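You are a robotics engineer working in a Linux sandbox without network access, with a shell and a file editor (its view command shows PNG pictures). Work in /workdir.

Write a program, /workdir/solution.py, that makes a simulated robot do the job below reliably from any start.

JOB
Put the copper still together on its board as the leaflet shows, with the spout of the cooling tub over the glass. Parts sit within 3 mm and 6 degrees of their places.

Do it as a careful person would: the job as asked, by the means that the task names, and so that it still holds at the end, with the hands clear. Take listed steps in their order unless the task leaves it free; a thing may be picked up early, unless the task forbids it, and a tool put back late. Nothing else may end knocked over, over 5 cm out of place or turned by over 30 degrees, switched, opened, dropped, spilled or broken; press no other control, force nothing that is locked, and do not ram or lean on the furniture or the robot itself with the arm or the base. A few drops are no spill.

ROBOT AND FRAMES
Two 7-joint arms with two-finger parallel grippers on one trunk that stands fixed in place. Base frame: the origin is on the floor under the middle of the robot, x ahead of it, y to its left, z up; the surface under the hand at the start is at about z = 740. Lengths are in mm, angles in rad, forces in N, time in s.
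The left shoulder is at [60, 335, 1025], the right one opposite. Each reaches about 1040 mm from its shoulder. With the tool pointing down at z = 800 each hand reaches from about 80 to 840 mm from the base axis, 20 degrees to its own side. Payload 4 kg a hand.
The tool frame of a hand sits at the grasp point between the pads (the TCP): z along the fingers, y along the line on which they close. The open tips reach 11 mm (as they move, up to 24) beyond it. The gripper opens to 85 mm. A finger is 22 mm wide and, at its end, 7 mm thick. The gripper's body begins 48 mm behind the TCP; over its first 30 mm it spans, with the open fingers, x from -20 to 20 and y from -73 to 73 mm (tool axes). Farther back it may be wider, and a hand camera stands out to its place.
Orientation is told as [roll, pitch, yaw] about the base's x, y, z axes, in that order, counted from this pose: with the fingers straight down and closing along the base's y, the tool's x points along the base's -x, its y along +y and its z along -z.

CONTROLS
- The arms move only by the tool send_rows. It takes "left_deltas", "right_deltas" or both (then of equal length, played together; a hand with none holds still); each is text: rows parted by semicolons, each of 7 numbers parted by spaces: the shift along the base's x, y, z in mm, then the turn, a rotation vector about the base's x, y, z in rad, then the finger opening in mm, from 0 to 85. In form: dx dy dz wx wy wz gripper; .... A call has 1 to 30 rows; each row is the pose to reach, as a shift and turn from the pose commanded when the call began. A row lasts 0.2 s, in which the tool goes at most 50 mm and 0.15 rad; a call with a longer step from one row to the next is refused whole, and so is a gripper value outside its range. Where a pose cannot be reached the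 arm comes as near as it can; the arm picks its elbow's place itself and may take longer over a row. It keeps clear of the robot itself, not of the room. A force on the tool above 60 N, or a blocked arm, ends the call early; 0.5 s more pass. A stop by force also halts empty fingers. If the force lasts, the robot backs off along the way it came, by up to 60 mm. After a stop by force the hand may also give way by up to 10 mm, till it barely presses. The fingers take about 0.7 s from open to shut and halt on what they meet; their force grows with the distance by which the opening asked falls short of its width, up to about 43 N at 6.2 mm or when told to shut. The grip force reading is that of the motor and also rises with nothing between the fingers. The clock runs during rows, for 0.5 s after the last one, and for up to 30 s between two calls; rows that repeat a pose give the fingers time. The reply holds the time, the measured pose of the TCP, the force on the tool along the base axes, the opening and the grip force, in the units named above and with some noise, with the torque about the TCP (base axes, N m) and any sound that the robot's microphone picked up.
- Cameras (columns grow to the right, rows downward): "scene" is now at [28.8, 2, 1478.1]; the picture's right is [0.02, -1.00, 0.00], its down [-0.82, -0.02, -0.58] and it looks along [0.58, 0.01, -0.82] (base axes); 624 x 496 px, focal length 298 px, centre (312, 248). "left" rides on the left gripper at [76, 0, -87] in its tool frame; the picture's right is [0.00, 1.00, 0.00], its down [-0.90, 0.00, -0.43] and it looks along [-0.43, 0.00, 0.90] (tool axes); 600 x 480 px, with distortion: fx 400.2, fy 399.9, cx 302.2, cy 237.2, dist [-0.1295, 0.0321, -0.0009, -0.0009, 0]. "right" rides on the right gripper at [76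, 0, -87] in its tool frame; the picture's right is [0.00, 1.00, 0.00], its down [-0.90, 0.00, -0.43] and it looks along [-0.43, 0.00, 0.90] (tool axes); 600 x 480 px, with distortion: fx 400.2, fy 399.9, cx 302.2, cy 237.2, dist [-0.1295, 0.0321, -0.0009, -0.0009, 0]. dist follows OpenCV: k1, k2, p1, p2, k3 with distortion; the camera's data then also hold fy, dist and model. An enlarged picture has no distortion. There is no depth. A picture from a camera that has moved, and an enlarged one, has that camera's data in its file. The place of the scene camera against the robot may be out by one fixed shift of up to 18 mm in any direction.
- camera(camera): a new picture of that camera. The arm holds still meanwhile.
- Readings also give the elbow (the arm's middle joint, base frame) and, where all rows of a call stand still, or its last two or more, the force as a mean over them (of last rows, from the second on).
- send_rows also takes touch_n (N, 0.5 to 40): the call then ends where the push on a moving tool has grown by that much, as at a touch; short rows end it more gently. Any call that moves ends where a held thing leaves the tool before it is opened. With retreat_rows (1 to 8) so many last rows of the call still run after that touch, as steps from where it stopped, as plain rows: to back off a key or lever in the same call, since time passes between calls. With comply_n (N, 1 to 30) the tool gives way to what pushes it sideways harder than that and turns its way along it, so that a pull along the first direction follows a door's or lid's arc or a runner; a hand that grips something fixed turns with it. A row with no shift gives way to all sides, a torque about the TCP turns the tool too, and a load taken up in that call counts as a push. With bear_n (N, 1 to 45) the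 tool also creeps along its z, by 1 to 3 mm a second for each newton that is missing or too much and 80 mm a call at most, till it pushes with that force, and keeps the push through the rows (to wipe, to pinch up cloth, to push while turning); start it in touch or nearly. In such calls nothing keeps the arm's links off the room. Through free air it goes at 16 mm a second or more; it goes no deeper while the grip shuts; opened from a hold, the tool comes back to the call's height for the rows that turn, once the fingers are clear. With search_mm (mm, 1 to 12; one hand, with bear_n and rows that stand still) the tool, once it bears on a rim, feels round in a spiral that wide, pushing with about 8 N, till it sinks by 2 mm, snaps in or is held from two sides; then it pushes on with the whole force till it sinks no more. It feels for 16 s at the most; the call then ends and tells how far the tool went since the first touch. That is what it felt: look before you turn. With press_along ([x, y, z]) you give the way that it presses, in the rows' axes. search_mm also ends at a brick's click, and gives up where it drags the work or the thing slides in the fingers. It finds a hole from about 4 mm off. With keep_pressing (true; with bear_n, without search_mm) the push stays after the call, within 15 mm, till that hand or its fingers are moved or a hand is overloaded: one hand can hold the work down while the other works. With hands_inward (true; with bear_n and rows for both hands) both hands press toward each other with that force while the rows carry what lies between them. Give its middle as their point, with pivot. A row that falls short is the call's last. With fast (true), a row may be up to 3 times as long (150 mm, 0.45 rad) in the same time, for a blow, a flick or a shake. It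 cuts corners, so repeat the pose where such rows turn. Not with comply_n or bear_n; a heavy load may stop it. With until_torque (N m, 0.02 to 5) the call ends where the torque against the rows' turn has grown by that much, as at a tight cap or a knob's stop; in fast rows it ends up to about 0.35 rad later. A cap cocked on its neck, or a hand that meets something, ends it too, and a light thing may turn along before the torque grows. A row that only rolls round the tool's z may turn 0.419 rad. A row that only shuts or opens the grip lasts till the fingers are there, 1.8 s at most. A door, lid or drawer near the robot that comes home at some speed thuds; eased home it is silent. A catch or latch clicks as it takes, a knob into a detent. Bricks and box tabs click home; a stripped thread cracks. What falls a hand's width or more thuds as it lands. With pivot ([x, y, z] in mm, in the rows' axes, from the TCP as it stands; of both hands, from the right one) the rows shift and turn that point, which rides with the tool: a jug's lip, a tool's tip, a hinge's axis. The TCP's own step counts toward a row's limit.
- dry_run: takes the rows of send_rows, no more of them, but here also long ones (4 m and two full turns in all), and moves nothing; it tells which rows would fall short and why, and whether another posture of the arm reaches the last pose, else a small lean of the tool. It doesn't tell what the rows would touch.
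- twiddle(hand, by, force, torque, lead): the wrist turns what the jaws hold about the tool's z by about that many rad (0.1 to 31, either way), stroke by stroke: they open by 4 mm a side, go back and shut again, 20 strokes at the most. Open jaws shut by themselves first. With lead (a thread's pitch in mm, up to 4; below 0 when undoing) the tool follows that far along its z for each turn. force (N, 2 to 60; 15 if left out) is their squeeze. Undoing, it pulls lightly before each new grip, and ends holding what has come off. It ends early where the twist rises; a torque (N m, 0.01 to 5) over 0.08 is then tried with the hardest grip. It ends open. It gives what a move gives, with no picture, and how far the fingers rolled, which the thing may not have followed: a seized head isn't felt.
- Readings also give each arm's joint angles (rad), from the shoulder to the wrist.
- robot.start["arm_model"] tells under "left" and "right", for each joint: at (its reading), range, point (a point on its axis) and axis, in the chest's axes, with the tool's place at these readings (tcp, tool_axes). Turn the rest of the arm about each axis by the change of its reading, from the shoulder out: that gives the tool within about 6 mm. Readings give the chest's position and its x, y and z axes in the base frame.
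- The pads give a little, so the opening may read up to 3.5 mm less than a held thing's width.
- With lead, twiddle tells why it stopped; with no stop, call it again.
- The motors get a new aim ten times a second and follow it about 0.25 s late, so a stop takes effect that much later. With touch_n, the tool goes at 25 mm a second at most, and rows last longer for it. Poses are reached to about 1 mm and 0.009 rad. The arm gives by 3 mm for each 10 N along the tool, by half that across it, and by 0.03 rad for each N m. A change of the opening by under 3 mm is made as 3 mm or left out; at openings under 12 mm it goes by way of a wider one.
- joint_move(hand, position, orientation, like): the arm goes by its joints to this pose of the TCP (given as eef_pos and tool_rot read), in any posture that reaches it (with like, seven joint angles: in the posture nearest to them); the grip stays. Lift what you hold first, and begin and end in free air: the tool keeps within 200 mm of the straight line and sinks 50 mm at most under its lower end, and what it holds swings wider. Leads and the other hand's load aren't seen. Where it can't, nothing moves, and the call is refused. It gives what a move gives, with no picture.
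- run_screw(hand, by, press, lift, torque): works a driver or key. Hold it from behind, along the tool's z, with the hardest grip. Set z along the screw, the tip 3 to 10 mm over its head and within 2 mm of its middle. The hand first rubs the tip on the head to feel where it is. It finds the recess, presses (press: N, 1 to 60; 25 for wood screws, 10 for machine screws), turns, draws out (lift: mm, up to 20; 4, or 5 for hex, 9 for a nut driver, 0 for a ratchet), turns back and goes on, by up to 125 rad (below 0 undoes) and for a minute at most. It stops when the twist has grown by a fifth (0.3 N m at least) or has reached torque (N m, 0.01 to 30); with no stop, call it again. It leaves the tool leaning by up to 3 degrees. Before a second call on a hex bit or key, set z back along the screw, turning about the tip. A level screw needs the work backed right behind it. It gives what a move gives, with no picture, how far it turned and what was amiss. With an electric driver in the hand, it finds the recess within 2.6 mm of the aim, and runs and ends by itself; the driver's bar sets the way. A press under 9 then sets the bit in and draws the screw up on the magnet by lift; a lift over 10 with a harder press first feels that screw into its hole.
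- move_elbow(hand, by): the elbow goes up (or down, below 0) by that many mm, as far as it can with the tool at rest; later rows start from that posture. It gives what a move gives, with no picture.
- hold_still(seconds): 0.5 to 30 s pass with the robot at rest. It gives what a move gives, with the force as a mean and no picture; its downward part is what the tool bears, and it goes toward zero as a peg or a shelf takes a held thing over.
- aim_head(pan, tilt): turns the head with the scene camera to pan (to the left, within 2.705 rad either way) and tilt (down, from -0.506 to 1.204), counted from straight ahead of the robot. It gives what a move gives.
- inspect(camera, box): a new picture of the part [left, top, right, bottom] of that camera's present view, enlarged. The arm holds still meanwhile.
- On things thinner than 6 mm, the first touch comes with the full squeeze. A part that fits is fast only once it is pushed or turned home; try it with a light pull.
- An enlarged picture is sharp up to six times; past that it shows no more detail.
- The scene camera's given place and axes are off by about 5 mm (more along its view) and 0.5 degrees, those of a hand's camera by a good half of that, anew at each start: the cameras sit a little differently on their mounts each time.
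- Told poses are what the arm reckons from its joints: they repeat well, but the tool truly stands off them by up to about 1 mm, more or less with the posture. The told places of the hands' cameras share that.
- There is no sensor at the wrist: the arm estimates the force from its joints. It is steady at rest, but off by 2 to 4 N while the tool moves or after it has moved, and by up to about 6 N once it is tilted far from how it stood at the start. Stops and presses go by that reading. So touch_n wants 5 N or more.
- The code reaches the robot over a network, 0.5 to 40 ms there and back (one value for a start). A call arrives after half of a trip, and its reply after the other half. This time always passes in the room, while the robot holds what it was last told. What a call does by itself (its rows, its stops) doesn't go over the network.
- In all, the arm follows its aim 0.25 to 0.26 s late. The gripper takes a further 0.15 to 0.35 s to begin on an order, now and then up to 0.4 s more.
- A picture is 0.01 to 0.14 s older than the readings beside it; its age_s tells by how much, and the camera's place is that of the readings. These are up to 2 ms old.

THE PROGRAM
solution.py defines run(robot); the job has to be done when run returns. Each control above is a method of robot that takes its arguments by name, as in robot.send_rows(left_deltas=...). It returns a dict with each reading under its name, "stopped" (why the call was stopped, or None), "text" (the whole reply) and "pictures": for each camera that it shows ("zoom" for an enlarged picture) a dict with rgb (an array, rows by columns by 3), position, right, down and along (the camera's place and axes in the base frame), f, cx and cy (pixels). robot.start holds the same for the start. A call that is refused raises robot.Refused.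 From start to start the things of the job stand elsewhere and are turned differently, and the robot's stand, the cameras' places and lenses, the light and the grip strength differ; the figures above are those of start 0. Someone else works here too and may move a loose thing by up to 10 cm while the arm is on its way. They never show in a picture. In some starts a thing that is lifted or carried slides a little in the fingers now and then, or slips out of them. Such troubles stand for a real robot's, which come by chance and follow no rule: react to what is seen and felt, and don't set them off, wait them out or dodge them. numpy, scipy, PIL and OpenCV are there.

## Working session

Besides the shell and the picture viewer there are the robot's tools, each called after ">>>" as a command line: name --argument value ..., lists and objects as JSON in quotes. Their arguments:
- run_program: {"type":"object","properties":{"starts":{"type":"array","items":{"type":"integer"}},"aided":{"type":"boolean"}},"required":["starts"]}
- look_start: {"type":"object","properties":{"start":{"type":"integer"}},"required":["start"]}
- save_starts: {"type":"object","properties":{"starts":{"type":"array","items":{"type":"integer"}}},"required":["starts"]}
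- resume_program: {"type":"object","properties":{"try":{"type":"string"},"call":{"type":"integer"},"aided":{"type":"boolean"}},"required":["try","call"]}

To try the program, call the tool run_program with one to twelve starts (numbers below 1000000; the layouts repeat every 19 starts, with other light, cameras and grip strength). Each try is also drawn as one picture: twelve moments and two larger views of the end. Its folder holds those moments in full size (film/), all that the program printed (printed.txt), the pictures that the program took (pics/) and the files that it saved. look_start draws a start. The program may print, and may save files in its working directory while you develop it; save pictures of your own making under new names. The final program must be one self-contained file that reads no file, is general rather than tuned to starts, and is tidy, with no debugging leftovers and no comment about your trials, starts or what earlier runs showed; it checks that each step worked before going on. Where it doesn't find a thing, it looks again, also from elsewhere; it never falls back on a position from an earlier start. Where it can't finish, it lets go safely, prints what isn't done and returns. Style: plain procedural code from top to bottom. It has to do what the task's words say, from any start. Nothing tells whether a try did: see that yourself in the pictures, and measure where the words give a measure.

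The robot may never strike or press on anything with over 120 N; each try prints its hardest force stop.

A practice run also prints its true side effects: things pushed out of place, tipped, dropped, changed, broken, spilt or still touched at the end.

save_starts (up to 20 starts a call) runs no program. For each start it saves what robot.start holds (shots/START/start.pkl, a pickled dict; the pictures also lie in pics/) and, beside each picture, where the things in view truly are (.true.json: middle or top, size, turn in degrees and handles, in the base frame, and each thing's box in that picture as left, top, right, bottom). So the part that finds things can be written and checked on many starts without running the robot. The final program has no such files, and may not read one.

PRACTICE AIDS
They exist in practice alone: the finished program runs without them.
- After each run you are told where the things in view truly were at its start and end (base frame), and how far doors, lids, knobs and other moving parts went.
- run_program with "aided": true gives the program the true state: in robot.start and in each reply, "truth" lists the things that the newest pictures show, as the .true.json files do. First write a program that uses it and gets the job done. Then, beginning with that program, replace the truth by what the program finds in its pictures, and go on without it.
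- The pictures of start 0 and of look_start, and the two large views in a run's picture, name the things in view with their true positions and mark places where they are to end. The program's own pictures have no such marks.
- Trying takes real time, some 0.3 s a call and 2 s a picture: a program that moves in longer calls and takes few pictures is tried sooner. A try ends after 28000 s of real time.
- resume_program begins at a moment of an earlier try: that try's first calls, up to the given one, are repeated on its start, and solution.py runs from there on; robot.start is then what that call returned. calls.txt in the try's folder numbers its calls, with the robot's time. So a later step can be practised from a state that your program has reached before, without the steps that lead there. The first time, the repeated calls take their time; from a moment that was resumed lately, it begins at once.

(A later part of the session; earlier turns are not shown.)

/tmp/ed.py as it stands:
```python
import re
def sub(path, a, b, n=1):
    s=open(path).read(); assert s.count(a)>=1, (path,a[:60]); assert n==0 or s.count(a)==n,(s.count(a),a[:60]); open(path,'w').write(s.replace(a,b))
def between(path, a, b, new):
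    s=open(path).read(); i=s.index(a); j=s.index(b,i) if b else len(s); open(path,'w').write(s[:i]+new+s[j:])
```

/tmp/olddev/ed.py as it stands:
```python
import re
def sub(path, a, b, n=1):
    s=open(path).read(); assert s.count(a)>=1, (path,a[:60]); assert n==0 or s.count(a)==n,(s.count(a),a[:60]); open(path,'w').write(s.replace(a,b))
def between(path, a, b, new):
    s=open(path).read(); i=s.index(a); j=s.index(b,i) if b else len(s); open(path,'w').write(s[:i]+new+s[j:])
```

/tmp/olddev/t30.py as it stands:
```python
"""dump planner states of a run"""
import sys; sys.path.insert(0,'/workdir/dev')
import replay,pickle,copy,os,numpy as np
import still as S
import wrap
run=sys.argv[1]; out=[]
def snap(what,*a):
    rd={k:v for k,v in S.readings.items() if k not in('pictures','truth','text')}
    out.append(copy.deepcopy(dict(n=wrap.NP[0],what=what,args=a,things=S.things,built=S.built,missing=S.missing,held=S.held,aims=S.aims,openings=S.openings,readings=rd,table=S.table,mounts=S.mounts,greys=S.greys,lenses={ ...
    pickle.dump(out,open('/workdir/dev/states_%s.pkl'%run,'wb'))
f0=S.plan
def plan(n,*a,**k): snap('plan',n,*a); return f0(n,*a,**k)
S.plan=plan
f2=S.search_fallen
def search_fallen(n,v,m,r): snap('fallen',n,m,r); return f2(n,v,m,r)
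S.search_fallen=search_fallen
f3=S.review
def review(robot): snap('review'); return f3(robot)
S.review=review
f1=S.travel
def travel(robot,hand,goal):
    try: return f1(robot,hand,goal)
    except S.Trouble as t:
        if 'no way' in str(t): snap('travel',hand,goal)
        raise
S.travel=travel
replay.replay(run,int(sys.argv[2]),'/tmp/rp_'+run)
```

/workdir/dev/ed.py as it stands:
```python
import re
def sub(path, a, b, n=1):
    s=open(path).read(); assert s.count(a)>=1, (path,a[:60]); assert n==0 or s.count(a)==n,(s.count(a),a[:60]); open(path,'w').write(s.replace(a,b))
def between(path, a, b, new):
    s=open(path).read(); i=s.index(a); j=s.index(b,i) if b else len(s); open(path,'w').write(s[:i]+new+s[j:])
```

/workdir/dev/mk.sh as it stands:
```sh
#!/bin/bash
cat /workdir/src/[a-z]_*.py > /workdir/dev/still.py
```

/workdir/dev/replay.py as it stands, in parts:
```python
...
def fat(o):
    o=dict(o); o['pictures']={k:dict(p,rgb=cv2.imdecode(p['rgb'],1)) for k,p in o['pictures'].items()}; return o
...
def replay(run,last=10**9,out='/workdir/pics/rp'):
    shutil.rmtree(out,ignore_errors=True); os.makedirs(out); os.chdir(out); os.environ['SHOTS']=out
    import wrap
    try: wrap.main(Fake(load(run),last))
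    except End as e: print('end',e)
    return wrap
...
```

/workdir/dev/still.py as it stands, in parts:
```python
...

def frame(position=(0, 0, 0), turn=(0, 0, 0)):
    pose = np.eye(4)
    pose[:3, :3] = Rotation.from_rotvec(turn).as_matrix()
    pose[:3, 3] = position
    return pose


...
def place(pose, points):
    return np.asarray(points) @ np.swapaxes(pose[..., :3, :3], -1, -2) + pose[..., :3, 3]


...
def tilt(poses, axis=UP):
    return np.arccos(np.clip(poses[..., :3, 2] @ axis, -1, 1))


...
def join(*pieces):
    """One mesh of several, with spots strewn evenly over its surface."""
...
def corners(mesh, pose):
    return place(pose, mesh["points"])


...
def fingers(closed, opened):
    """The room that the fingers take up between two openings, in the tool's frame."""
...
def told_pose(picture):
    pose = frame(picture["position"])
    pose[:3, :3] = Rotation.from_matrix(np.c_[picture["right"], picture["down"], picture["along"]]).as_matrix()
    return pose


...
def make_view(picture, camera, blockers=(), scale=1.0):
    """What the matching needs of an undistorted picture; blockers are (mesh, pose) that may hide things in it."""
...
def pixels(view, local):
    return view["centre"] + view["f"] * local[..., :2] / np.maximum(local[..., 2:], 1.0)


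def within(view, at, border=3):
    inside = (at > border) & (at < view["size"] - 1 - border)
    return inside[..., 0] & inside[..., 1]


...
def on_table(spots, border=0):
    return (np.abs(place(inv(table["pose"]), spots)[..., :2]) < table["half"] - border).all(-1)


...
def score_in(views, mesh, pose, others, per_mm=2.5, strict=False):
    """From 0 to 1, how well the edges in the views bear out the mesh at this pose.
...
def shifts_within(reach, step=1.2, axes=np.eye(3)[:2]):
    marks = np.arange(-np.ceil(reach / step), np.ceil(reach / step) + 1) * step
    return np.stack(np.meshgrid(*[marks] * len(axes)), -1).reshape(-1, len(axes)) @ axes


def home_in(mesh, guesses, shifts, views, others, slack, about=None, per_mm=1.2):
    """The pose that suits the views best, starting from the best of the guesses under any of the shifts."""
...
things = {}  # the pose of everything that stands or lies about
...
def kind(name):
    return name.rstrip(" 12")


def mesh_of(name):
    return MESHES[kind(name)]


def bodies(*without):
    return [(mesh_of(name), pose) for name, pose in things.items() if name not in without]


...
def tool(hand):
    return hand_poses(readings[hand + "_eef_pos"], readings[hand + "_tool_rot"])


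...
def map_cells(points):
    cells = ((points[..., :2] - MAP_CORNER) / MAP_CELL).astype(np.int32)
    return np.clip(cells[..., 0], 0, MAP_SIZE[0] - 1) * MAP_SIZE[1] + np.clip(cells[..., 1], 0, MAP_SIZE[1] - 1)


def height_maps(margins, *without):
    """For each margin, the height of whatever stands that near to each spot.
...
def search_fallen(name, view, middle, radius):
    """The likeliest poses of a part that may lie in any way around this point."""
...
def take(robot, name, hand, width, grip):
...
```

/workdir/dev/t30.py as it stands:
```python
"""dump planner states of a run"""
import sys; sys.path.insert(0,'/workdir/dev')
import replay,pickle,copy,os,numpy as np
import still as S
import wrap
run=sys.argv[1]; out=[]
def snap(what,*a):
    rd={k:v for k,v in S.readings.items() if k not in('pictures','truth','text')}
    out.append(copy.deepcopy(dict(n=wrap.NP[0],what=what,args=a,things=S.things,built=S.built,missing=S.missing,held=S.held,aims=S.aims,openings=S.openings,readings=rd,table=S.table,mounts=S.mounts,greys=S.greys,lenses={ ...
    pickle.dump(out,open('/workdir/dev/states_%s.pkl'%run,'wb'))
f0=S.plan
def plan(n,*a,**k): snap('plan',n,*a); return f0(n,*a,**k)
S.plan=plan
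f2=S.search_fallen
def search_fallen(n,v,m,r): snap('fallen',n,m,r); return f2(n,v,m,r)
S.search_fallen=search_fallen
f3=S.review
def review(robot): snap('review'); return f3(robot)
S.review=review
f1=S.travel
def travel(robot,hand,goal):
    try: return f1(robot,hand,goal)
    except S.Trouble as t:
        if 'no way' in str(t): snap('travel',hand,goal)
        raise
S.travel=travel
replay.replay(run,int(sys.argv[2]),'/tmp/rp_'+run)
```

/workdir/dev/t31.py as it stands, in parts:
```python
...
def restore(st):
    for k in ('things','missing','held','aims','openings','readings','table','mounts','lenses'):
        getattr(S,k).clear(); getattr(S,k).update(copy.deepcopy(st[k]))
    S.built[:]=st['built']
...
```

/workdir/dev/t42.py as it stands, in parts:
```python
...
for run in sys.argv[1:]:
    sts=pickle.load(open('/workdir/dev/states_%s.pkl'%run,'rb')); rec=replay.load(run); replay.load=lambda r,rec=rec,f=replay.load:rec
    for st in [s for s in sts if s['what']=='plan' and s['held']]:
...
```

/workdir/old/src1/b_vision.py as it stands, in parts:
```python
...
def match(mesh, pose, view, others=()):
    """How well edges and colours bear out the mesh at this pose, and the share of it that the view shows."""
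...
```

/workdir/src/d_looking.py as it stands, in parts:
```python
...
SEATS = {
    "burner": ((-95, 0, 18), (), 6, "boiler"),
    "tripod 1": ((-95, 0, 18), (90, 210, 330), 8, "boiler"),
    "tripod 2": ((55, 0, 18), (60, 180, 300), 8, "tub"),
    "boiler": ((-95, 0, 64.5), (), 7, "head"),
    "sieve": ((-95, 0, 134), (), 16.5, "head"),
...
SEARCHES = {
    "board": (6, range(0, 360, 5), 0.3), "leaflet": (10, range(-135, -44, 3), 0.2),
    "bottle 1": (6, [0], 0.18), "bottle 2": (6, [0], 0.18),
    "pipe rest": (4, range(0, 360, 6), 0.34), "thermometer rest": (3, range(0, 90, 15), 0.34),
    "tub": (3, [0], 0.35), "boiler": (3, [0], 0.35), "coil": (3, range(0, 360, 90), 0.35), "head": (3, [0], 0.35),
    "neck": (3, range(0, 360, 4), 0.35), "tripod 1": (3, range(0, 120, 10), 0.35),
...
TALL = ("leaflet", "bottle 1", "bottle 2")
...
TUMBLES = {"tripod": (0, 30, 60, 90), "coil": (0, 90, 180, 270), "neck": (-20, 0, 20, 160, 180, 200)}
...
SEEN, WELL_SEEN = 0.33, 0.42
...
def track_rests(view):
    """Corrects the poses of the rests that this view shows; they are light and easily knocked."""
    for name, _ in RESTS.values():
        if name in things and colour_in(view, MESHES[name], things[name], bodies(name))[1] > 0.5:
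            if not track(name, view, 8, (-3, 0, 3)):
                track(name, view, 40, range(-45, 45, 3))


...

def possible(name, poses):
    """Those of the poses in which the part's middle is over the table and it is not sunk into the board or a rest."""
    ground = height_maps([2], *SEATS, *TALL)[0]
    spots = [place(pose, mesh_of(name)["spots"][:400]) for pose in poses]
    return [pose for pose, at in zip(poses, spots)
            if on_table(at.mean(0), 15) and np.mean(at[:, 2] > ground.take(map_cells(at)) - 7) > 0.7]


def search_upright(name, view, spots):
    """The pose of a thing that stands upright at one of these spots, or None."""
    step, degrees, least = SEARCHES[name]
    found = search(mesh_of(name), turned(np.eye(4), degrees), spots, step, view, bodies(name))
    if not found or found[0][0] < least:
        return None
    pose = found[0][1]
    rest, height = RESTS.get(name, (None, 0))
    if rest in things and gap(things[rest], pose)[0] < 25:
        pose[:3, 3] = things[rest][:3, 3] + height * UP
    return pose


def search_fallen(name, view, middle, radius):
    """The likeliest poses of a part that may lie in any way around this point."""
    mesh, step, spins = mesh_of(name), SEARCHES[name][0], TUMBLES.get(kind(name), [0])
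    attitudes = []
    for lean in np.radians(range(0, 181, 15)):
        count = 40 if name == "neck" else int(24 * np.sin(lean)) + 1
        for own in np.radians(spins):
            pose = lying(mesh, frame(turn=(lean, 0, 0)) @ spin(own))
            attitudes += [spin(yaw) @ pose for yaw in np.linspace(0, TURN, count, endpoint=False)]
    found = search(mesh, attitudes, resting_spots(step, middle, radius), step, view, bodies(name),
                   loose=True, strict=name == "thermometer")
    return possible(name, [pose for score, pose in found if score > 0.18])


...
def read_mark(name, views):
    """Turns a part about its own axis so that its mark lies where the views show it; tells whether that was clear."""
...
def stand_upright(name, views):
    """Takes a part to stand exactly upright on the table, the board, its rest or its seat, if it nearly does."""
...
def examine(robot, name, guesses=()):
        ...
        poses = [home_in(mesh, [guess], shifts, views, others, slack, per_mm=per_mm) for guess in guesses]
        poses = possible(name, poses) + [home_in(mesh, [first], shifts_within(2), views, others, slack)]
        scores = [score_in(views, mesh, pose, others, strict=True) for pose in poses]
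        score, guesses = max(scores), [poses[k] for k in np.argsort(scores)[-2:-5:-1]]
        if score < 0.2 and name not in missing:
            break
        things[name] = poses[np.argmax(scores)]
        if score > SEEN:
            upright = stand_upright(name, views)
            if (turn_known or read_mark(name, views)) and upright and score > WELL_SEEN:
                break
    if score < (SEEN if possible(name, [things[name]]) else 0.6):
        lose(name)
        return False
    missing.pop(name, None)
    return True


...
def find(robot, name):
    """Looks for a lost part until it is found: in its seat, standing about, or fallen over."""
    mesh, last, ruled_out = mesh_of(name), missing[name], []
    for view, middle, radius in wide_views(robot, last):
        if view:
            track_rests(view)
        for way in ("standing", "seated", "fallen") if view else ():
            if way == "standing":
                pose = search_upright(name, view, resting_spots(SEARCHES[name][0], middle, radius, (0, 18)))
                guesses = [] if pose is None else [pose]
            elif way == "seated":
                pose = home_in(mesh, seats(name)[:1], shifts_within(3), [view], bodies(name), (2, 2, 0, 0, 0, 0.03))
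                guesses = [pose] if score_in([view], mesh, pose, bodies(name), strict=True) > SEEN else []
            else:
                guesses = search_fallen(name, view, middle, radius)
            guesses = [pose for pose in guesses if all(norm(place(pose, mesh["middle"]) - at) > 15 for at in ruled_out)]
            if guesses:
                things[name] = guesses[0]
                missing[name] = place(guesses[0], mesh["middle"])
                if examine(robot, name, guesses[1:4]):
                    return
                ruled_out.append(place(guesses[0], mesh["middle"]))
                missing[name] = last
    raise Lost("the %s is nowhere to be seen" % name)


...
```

View /workdir/pics/a.png

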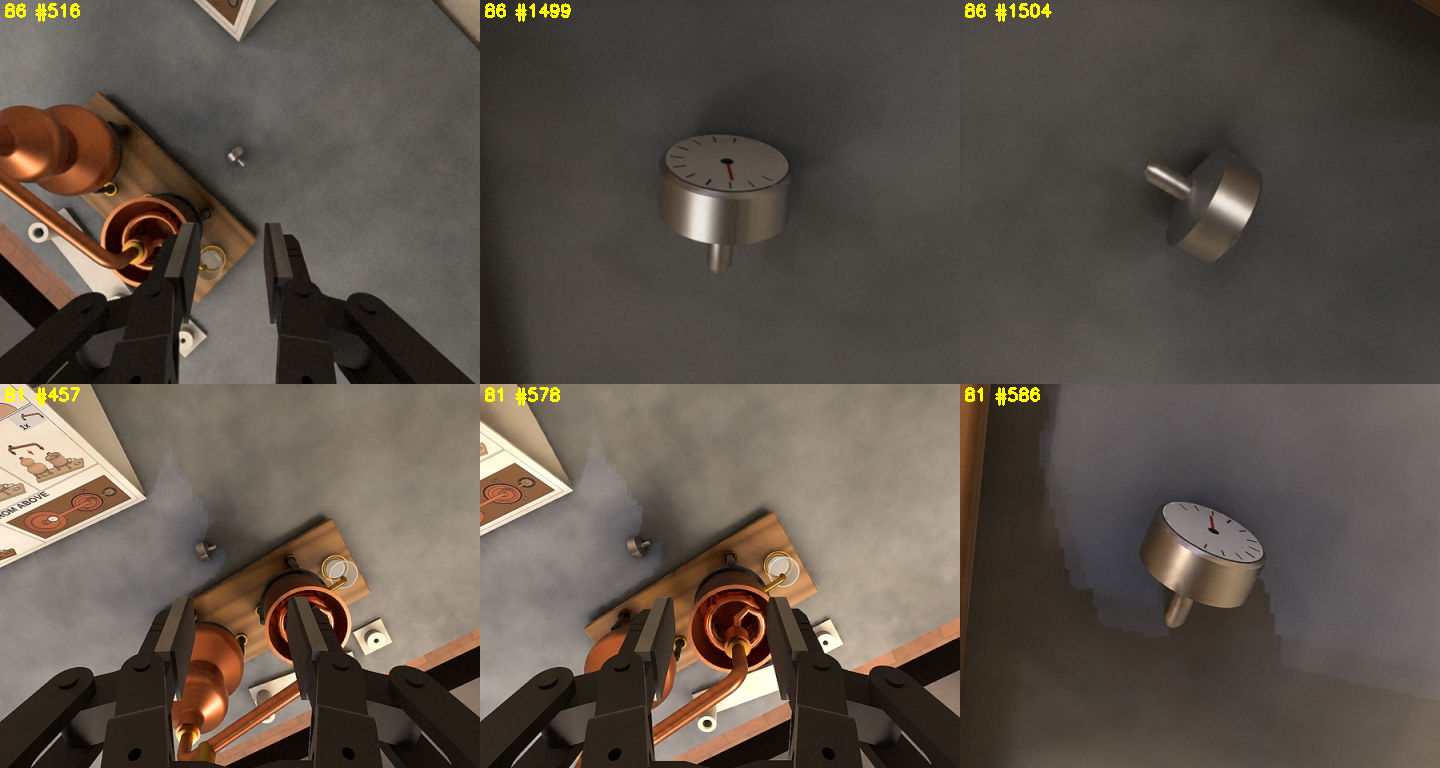

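```bash
cd /workdir && export OMP_NUM_THREADS=1 && mv dev/mode.py /tmp/mode_on.py; cat dev/t36.py; (for a in "026_start81 442" "026_start84 562" "026_start85 503"; do python dev/t30.py $a; done > /tmp/a.txt 2>&1 & for a in "026_start86 440" "026_start87 516" "026_start88 442"; do python dev/t30.py $a; done > /tmp/b.txt 2>&1 ; wait) ; cat /tmp/a.txt /tmp/b.txt | cut -c1-200
```

```text
"""offline: search_fallen on recorded views. t36.py [names]"""
import sys; sys.path.insert(0,'/workdir/dev')
from t31 import *
import replay,os
def cases():
    if os.path.exists('/workdir/dev/fallen.pkl'): return pickle.load(open('/workdir/dev/fallen.pkl','rb'))
    out=[]
    for s in (66,67,70,71):
        rec=replay.load('022_start%d'%s); known={}
        for st in pickle.load(open('/workdir/dev/states_022_start%d.pkl'%s,'rb')):
            if st['what']!='fallen': continue
            n=st['n']
            if rec[n][0]!='inspect' or rec[n][1]['camera']=='scene': continue
            tr=[t for t in rec[n][2].get('truth') or []]
            out.append((s,n,st,rec[n],tr))
    pickle.dump(out,open('/workdir/dev/fallen.pkl','wb')); return out
def view_of(st,r):
    restore(st); S.greys.update(st['greys']); hand=r[1]['camera']; w=round(S.readings[hand+'_gripper_width'])
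    return make_view(replay.fat(r[2])['pictures']['zoom'],hand,[(fingers(max(w-1,0),w+2),tool(hand))])
if __name__=='__main__':
    f0=S.search; got={}
    def se(*a,**k): got['o']=f0(*a,**k); return got['o']
    S.search=se
    for s,n,st,r,tr in cases():
        name,mid,rad=st['args']
        if sys.argv[1:] and name not in sys.argv[1:]: continue
        v=view_of(st,r); t=[t for t in tr if KIND.get(t['name'])==kind(name)]; t0=time.process_time()
        track_rests(v); o=S.search_fallen(name,v,mid,rad)[:4]; sc={id(P):x for x,P in got['o']}
        def d(P):
            c=corners(mesh_of(name),P); return norm((c.min(0)+c.max(0))/2-t[0]['centre']) if t else -1
        print(s,n,name[:5],rad,'true %s'%('t%d d%d'%(t[0]['tilt'],norm((t[0]['centre']-mid)[:2])) if t else None),'|',' '.join('%.2f:%d/%d'%(sc[id(P)],d(P),np.degrees(tilt(P))) for P in o),'%.0fs'%(time.process_time()-t0),flush=True)
end at 443: send_rows
end at 563: inspect
end at 504: hold_still
end at 441: send_rows
end at 517: hold_still
end at 443: send_rows
```

```bash
cd /workdir && export OMP_NUM_THREADS=1 && cat > dev/t45.py <<'E'
"""dataset: hand views after the thermometer was lost"""
import sys; sys.path.insert(0,'/workdir/dev')
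from t31 import *
import replay,os
def build():
    out=[]
    for run in ['026_start%d'%s for s in (81,84,85,86,87,88)]+['022_start70','022_start71','021_start65']:
        sts=pickle.load(open('/workdir/dev/states_%s.pkl'%run,'rb')); st=[s for s in sts if 'neck' in s['built']]
        if not st or 'greys' not in st[0]: print('skip',run); continue
        st=copy.deepcopy(st[0]); st['things'].pop('thermometer',None); st['held'].clear(); st['missing'].clear(); rec=replay.load(run); k=0
        for n in range(st['n']+1,len(rec)):
            if rec[n][0]!='inspect' or rec[n][1]['camera']=='scene': continue
            hand=rec[n][1]['camera']; rd={a:b for a,b in rec[n-1][2].items() if a not in('pictures','truth','text')}
            t=[t for t in rec[n][2].get('truth') or [] if 'dial' in t['name']]; p=rec[n][2]['pictures']['zoom']; box=rec[n][1]['box']
            wide=box[2]-box[0]==600 and p['position'][2]>1050
            if t and t[0]['centre'][2]>1000: continue
            d=norm(np.subtract(t[0]['centre'],p['position'])) if t else 0
            if t and d<170: continue
            out.append(dict(run=run,n=n,st=st,rd=rd,r=rec[n],t=t[0] if t else None,wide=wide,d=d)); k+=1
        print(run,k)
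    pickle.dump(out,open('/workdir/dev/thermo.pkl','wb'))
def load(): return pickle.load(open('/workdir/dev/thermo.pkl','rb'))
def view_of(c):
    restore(c['st']); S.greys.update(c['st']['greys']); S.readings.update(c['rd']); hand=c['r'][1]['camera']; w=round(S.readings[hand+'_gripper_width'])
    return make_view(replay.fat(c['r'][2])['pictures']['zoom'],hand,[(fingers(max(w-1,0),w+2),tool(hand))])
if __name__=='__main__':
    build(); cs=load()
    print(collections.Counter((c['run'][-2:],c['wide'],c['t'] and (round(c['t']['tilt'],-1),tuple(c['t']['centre']))) for c in cs if c['t']))
    print(collections.Counter((c['wide'],bool(c['t'])) for c in cs))
E
python dev/t45.py
```

```text
026_start81 36
026_start84 20
026_start85 11
026_start86 211
026_start87 5
026_start88 4
022_start70 185
022_start71 207
skip 021_start65
Counter({('70', False, (90, (529.0, 201.0, 755.0))): 99, ('70', False, (180, (282.0, 108.0, 762.0))): 44, ('86', False, (90, (588.0, 80.0, 755.0))): 38, ('86', np.True_, (90, (588.0, 80.0, 755.0))): 31, ('70', np.True_, (90, (529.0, 201.0, 755.0))): 24, ('81', False, (90, (596.0, 100.0, 755.0))): 21, ('84', False, (90, (589.0, -101.0, 755.0))): 11, ('70', np.True_, (180, (282.0, 108.0, 762.0))): 11, ('81', np.True_, (90, (596.0, 100.0, 755.0))): 6, ('81', False, (90, (645.0, 136.0, 755.0))): 4, ('85', False, (50, (591.0, -88.0, 750.0))): 4, ('87', False, (50, (570.0, -192.0, 750.0))): 4, ('81', False, (180, (632.0, 139.0, 754.0))): 3, ('86', False, (180, (376.0, -181.0, 754.0))): 3, ('84', np.True_, (90, (589.0, -101.0, 755.0))): 2, ('88', False, (0, (640.0, 3.0, 754.0))): 2, ('81', np.True_, (180, (632.0, 139.0, 754.0))): 1, ('81', np.True_, (90, (645.0, 136.0, 755.0))): 1, ('84', False, (0, (430.0, -503.0, 754.0))): 1, ('85', np.True_, (50, (591.0, -88.0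, 750.0))): 1, ('86', np.True_, (180, (376.0, -181.0, 754.0))): 1, ('87', np.True_, (50, (570.0, -192.0, 750.0))): 1, ('88', False, (0, (658.0, -50.0, 754.0))): 1, ('88', np.True_, (0, (640.0, 3.0, 754.0))): 1})
Counter({(False, False): 302, (False, True): 235, (np.True_, True): 80, (np.True_, False): 62})
```

```bash
cd /workdir && export OMP_NUM_THREADS=1 && cat > dev/t46.py <<'E'
"""close views of the fallen thermometer: t46.py step..."""
import sys; sys.path.insert(0,'/workdir/dev')
from t45 import *
cs=[c for c in load() if c['t'] and not c['wide'] and c['t']['tilt']>10 and 180<c['d']<300 and c['r'][1]['box'][2]-c['r'][1]['box'][0]<320]
seen=collections.Counter(); sel=[]
for c in cs:
    key=(c['run'],tuple(c['t']['centre'])); seen[key]+=1
    if seen[key]<=5: sel.append(c)
name='thermometer'; mesh=mesh_of(name); rng=np.random.default_rng(0); part,of=int(sys.argv[1]),int(sys.argv[2])
for c in sel[part::of]:
    v=view_of(c); t=c['t']; mid=np.array(t['centre'])+np.r_[rng.uniform(-10,10,2),0]; line=[]
    if not within(v,pixels(v,place(inv(eye(v)),t['centre'])),40): continue
    for step in map(float,sys.argv[3:]):
        S.SEARCHES[name]=(step,[0],0.42); t0=time.process_time(); o=S.search_fallen(name,v,mid,50)[:4]; ot=bodies(name)
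        P=[home_in(mesh,[g],shifts_within(2),[v],ot,(3,3,3,.05,.05,.05)) for g in o]; sc=[score_in([v],mesh,p,ot,strict=True) for p in P]
        if not P: line.append('none'.ljust(20)); continue
        p=P[int(np.argmax(sc))]; q=corners(mesh,p); e=norm((q.min(0)+q.max(0))/2-t['centre'])
        line.append('%.2f d%2.0f t%3.0f k%d %2.0fs %s'%(max(sc),e,np.degrees(tilt(p)),np.argmax(sc),time.process_time()-t0,'ok ' if e<12 and abs(np.degrees(tilt(p))-t['tilt'])<10 else 'BAD'))
    print(c['run'][-2:],'%4d'%c['n'],'%3d'%t['tilt'],' | '.join(line),flush=True)
E
(timeout 560 python dev/t46.py 0 2 2.5 1.7 1.2 > /tmp/a.txt 2>&1 & timeout 560 python dev/t46.py 1 2 2.5 1.7 1.2 > /tmp/b.txt 2>&1; wait); sort /tmp/a.txt /tmp/b.txt
```

```text
81  582  90 0.53 d 3 t 89 k0  2s ok  | 0.53 d 3 t 89 k0  4s ok  | 0.53 d 3 t 89 k0  7s ok 
81  586  90 0.54 d 7 t137 k2  2s BAD | 0.53 d 7 t137 k0  4s BAD | 0.53 d 7 t137 k1  7s BAD
81  633 180 0.69 d 1 t179 k2  3s ok  | 0.69 d 2 t179 k0  4s ok  | 0.69 d 2 t179 k1  7s ok 
81  637 180 0.69 d 2 t180 k1  3s ok  | 0.70 d 2 t180 k3  4s ok  | 0.69 d 2 t180 k3  7s ok 
81  642 180 0.67 d 1 t180 k2  3s ok  | 0.66 d 1 t180 k3  4s ok  | 0.66 d 1 t180 k0  8s ok 
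81  673  90 0.44 d14 t 86 k0  3s BAD | 0.45 d16 t 86 k0  4s BAD | 0.53 d 3 t 90 k0  7s ok 
81  677  90 0.60 d 1 t 90 k0  3s ok  | 0.61 d 1 t 90 k0  4s ok  | 0.60 d 1 t 90 k0  8s ok 
81  682  90 0.41 d 4 t111 k1  4s BAD | 0.55 d 2 t 90 k0  5s ok  | 0.55 d 1 t 90 k0  9s ok 
84  682  90 0.53 d 4 t 88 k1  3s ok  | 0.52 d 4 t 89 k0  4s ok  | 0.52 d 4 t 89 k0  7s ok 
85  592  51 0.47 d15 t165 k2  3s BAD | 0.48 d 8 t129 k0  4s BAD | 0.70 d 6 t 51 k0  7s ok 
85  596  51 0.44 d 8 t130 k0  3s BAD | 0.44 d 8 t129 k1  4s BAD | 0.44 d 8 t130 k0  7s BAD
85  601  51 0.61 d 5 t 51 k1  3s ok  | 0.61 d 5 t 51 k1  4s ok  | 0.61 d 5 t 51 k2  7s ok 
86  480 180 0.61 d 1 t180 k0  3s ok  | 0.62 d 1 t180 k1  4s ok  | 0.62 d 1 t180 k3  8s ok 
86  484 180 0.54 d 5 t161 k3  3s BAD | 0.54 d 5 t161 k1  4s BAD | 0.52 d 3 t164 k0  7s BAD
86  489 180 0.56 d 1 t180 k0  3s ok  | 0.57 d 2 t180 k3  4s ok  | 0.57 d 2 t180 k2  7s ok 
87  553  50 0.55 d 6 t 44 k3  2s ok  | 0.61 d 6 t 50 k0  4s ok  | 0.62 d 7 t 50 k1  8s ok 
87  557  50 0.63 d 6 t 50 k1  3s ok  | 0.63 d 6 t 51 k1  4s ok  | 0.63 d 6 t 50 k1  7s ok 
87  562  50 0.37 d 5 t 73 k1  3s BAD | 0.39 d 8 t129 k2  4s BAD | 0.55 d 7 t 50 k0  7s ok 
```

```bash
cd /workdir && export OMP_NUM_THREADS=1 && python - <<'E'
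import sys; sys.path.insert(0,'dev')
from ed import *
p='src/d_looking.py'
between(p,'def possible(','def search_upright','''def possible(name, poses):
    """Those of the poses in which the part's middle is over the table and it is not sunk into the board or a rest."""
    ground = height_maps([2], *SEATS, *TALL)[0]
    points = [corners(mesh_of(name), pose) for pose in poses]
    return [pose for pose, at in zip(poses, points)
            if on_table(at.mean(0), 15) and np.mean(at[:, 2] > ground.take(map_cells(at)) - 7) > 0.75]


''')
sub(p,'''    """The likeliest poses of a part that may lie in any way around this point."""
    mesh, step, spins = mesh_of(name), SEARCHES[name][0], TUMBLES.get(kind(name), [0])
    attitudes = []
''','''    """The likeliest poses of a part that may lie in any way around this point."""
    mesh, spins, attitudes = mesh_of(name), TUMBLES.get(kind(name), [0]), []
    step = min(SEARCHES[name][0], mesh["radius"] * radius / 850)
''')
sub(p,'''    return possible(name, [pose for score, pose in found if score > 0.18])
''','''    found.sort(key=lambda item: item[0] * (norm((place(item[1], mesh["middle"]) - middle)[:2]) / 600 - 1))
    return possible(name, [pose for score, pose in found if score > 0.18])
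''')
sub(p,'''                guesses = [] if pose is None else [pose]
''','''                guesses = [] if pose is None else possible(name, [pose])
''')
sub(p,'''    if score < (SEEN if possible(name, [things[name]]) else 0.6):''','''    least = SEARCHES[name][2] if name in missing else SEEN
    if score < (least if possible(name, [things[name]]) else 0.6):''')
E
dev/mk.sh; python dev/lint.py; grep -h "examine .* True" runs/02[0-6]*/log.txt | python -c "
import sys,re,ast,collections
R=collections.defaultdict(list)
for l in sys.stdin:
    m=re.match(r'#\d+ examine (\S+)( \d)? True (\d) views (\[[^]]*\])',l); s=ast.literal_eval(m[4]); R[m[1]].append(max(s[-5:]) if int(m[3])>1 else max(s))
for k,v in R.items(): print(k,len(v),sorted(v)[:9])"
```

```text
unused top ['run']
1753 lines; longest 120Traceback (most recent call last):
  File "<string>", line 5, in <module>
    m=re.match(r'#\d+ examine (\S+)( \d)? True (\d) views (\[[^]]*\])',l); s=ast.literal_eval(m[4]); R[m[1]].append(max(s[-5:]) if int(m[3])>1 else max(s))
                                                                             ~~~~~~~~~~~~~~~~^^^^^^
    return _convert(node_or_string)
    return list(map(_convert, node.elts))
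    return _convert_signed_num(node)
    return _convert_num(node)
    _raise_malformed_node(node)
    ~~~~~~~~~~~~~~~~~~~~~^^^^^^
    raise ValueError(msg + f': {node!r}')
ValueError: malformed node or string on line 1: <ast.Call object at 0x7f3ae81a4690>
```

```bash
cd /workdir && export OMP_NUM_THREADS=1 && python - <<'E'
import sys; sys.path.insert(0,'dev')
from ed import *
p='src/d_looking.py'
between(p,'def possible(','def search_upright','''def possible(name, poses):
    """Those of the poses in which the part's middle is over the table and it is not sunk into the board or a rest."""
    ground = height_maps([2], *SEATS, *TALL)[0]
    spots = [place(pose, mesh_of(name)["spots"][:400]) for pose in poses]
    return [pose for pose, at in zip(poses, spots)
            if on_table(at.mean(0), 15) and np.mean(at[:, 2] > ground.take(map_cells(at)) - 7) > 0.7]


''')
sub(p,'''    found.sort(key=lambda item: item[0] * (norm((place(item[1], mesh["middle"]) - middle)[:2]) / 600 - 1))
''','''    found.sort(key=lambda item: -item[0] / (300 + norm((place(item[1], mesh["middle"]) - middle)[:2])))
''')
sub(p,'''                guesses = [] if pose is None else possible(name, [pose])
''','''                guesses = [] if pose is None else [pose]
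''')
sub(p,'''            upright = stand_upright(name, views)
            if (turn_known or read_mark(name, views)) and upright and score > WELL_SEEN:
                break
''','''            upright, marked = stand_upright(name, views), turn_known or read_mark(name, views)
            if marked and upright and score > WELL_SEEN:
                break
            if name == "thermometer" and name in missing and tilt(things[name]) < 0.5 and not marked:
                score = 0.0  # a round thing that shows no dial is something else
''')
E
dev/mk.sh; python dev/lint.py; grep -h "examine .* True" runs/02[0-6]*/log.txt | sed 's/np.float[0-9]*(\([0-9.]*\))/\1/g' | python -c "
import sys,re,ast,collections
R=collections.defaultdict(list)
for l in sys.stdin:
    m=re.match(r'#\d+ examine (\S+)( \d)? True (\d) views (\[[^]]*\])',l); s=ast.literal_eval(m[4]); R[m[1]].append(max(s[-5:]) if int(m[3])>1 else max(s))
for k,v in R.items(): print(k,len(v),sorted(v)[:9])"
cat > dev/t47.py <<'E'
"""wide views of the fallen thermometer"""
import sys; sys.path.insert(0,'/workdir/dev')
from t45 import *
cs=[c for c in load() if c['t'] and c['wide'] and c['t']['tilt']>10]
seen=collections.Counter(); sel=[]
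for c in cs:
    key=(c['run'],tuple(c['t']['centre']),tuple(np.round(np.array(c['r'][2]['pictures']['zoom']['position'])/10))); 
    v=c['r'][2]['pictures']['zoom']; loc=place(inv(told_pose(v)),c['t']['centre'])
    if key not in seen and norm(loc[:2])/loc[2]<0.4: sel.append(c)
    seen[key]+=1
name='thermometer'; mesh=mesh_of(name); rng=np.random.default_rng(0); part,of=int(sys.argv[1]),int(sys.argv[2])
f0=S.search; got={}
def se(*a,**k): got['o']=f0(*a,**k); return got['o']
S.search=se
for c in sel[part::of]:
    v=view_of(c); t=c['t']; a=rng.uniform(0,7); mid=np.array(t['centre'])+70*np.array([np.cos(a),np.sin(a),0]); line=[]; track_rests(v)
    for rad in map(float,sys.argv[3:]):
        t0=time.process_time(); o=S.search_fallen(name,v,mid,rad)[:3]; sc={id(P):x for x,P in got['o']}
        line.append((' '.join('%.2f:%d'%(sc[id(P)],norm(place(P,mesh['middle'])-t['centre'])) for P in o)+' %.0fs'%(time.process_time()-t0)).ljust(32))
    print(c['run'][-2:],'%4d'%c['n'],'%3d'%t['tilt'],' | '.join(line),flush=True)
E
(timeout 540 python dev/t47.py 0 2 250 120 > /tmp/a.txt 2>&1 & timeout 540 python dev/t47.py 1 2 250 120 > /tmp/b.txt 2>&1; wait); sort /tmp/a.txt /tmp/b.txt
```

```text
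unused top ['run']
1755 lines; longest 120
burner 67 [0.54, 0.56, 0.57, 0.6, 0.6, 0.62, 0.62, 0.63, 0.63]
tripod 127 [0.55, 0.59, 0.61, 0.61, 0.62, 0.62, 0.63, 0.63, 0.63]
boiler 63 [0.54, 0.56, 0.59, 0.6, 0.6, 0.6, 0.61, 0.61, 0.61]
sieve 89 [0.42, 0.46, 0.46, 0.46, 0.47, 0.47, 0.48, 0.49, 0.49]
head 61 [0.53, 0.57, 0.57, 0.6, 0.6, 0.61, 0.62, 0.62, 0.63]
glass 76 [0.34, 0.43, 0.44, 0.46, 0.48, 0.48, 0.5, 0.5, 0.5]
tub 57 [0.51, 0.56, 0.57, 0.61, 0.61, 0.61, 0.63, 0.63, 0.64]
coil 58 [0.43, 0.43, 0.43, 0.44, 0.45, 0.45, 0.45, 0.45, 0.45]
neck 129 [0.39, 0.39, 0.39, 0.39, 0.39, 0.39, 0.39, 0.39, 0.39]
thermometer 109 [0.1, 0.26, 0.28, 0.28, 0.28, 0.29, 0.3, 0.31, 0.32]
70  682 180 0.35:214 0.20:215 11s            | 0.27:272 0.24:174 0.22:50 9s    
70  707 180  8s                              |  4s                             
70  748 180  13s                             |  5s                             
70  985  90 0.32:3 0.19:286 13s              | 0.32:3 0.31:3 0.29:10 6s        
70 1004  90  10s                             | 0.33:3 0.32:0 0.29:16 5s        
70 1021  90 0.29:11 9s                       | 0.33:6 0.37:171 0.30:13 4s      
70 1055  90 0.29:213 0.31:297 0.21:292 14s   | 0.26:13 0.22:4 0.21:5 5s        
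70 1141  90 0.30:205 0.28:204 11s            |  4s                             
70 1193  90 0.27:211 0.24:297 0.23:287 11s   | 0.29:2 0.27:16 0.26:6 5s        
70 1227  90 0.30:265 0.24:210 0.23:216 11s   |  3s                             
70 1279  90 0.31:208 0.29:207 11s            |  3s                             
70 1417  90 0.29:241 10s                     |  3s                             
70 1522  90 0.38:212 0.31:263 0.24:210 14s   |  4s                             
81  457  90 0.39:2 0.33:19 0.27:147 15s      | 0.42:19 0.39:2 0.35:19 7s       
81  545  90  14s                             | 0.19:109 0.19:119 5s            
81  550  90  11s                             | 0.28:10 5s                      
81  578  90 0.38:20 0.35:164 0.31:149 16s    | 0.38:20 0.27:50 0.26:86 6s      
81  629 180 0.53:2 0.51:2 0.48:1 16s         | 0.53:2 0.51:2 0.48:1 6s         
81  669  90 0.51:1 11s                       | 0.51:1 0.34:14 0.32:91 6s       
84  638  90 0.37:1 0.27:3 0.26:3 8s          | 0.38:16 0.37:2 0.33:4 4s        
85  588  51 0.40:8 0.40:6 0.38:8 8s          | 0.40:8 0.40:6 0.38:8 4s         
86  476 180 0.53:14 0.52:10 0.52:13 6s       | 0.53:14 0.52:10 0.52:13 2s      
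86  516  90 0.34:1 0.28:5 0.36:220 11s       | 0.36:1 0.27:4 0.26:15 7s        
86  662  90 0.34:6 0.31:5 0.34:199 8s        | 0.33:4 0.28:7 0.27:8 4s         
86  764  90 0.34:17 0.30:5 0.28:4 12s        | 0.34:17 0.30:0 0.30:5 4s        
86  998  90 0.34:4 0.22:72 0.25:3 8s         | 0.34:4 0.25:3 0.24:3 6s         
87  549  50 0.48:2 0.48:13 0.46:2 11s        | 0.48:2 0.48:13 0.46:2 6s        
```

```bash
cd /workdir; ls; ls src dev; wc -l src/*; grep -n "def " src/d_looking.py
```

```text
dev
log.txt
mont.py
old
pics
runs
shots
solution.py
src
start0
dev:
__pycache__
brief.sh
coil.pkl
core.py
data.py
dials.pkl
dl.py
ed.py
fallen.pkl
fitshape.py
hooks.py
hs.py
lint.py
mk.sh
mode.json
mode_off.py
motion0.py
pic.py
rect.py
replay.py
route_016_start39.pkl
route_016_start40.pkl
route_016_start42.pkl
scenemounts.pkl
shapes.py
short.py
solution_dev.py
states_021_start60.pkl
states_021_start61.pkl
states_021_start62.pkl
states_021_start63.pkl
states_021_start64.pkl
states_021_start65.pkl
states_022_start66.pkl
states_022_start67.pkl
states_022_start70.pkl
states_022_start71.pkl
states_024_start77.pkl
states_026_start81.pkl
states_026_start84.pkl
states_026_start85.pkl
states_026_start86.pkl
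states_026_start87.pkl
states_026_start88.pkl
still.py
t1.py
t10.py
t11.py
t12.py
t13.py
t14.py
t14b.py
t15.py
t2.py
t20.py
t21.py
t22.py
t23.py
t24.py
t25.py
t3.py
t30.py
t31.py
t32.py
t33.py
t34.py
t35.py
t36.py
t37.py
t38.py
t39.py
t4.py
t40.py
t41.py
t42.py
t43.py
t44.py
t45.py
t46.py
t47.py
t5.py
t6.py
t7.py
t8.py
t9.py
thermo.pkl
wrap.py
xlib.py

src:
a_geometry.py
b_vision.py
c_motion.py
d_looking.py
e_steps.py
  240 src/a_geometry.py
  406 src/b_vision.py
  317 src/c_motion.py
  410 src/d_looking.py
  382 src/e_steps.py
 1755 total
43:def seats(name, degrees=None):
48:def in_place(name, leeway=1.0):
53:def scene_view(robot):
75:def hand_view(robot, hand, points=None):
97:def viewpoint(hand, target, distance, roll, maps):
108:def look_at(robot, target, distance, roll, points=None, hands=tuple(SIDES)):
120:def track(name, view, reach, degrees=(0,)):
130:def track_rests(view):
138:def track_still(view, others):
152:def resting_spots(step, middle, radius, levels=(0, 18, 40, 65, 90, 115, 140, 170, 200, 230, 260)):
160:def possible(name, poses):
168:def search_upright(name, view, spots):
181:def search_fallen(name, view, middle, radius):
196:def read_dial(name, views):
207:def read_mark(name, views):
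227:def stand_upright(name, views):
241:def examine(robot, name, guesses=()):
287:def wide_views(robot, last):
296:def find(robot, name):
322:def review(robot):
335:def sight_board(view, reach):
344:def reconcile(sightings):
353:    def misses(amounts):
363:def calibrate(robot, scene):
390:def survey(robot):
```

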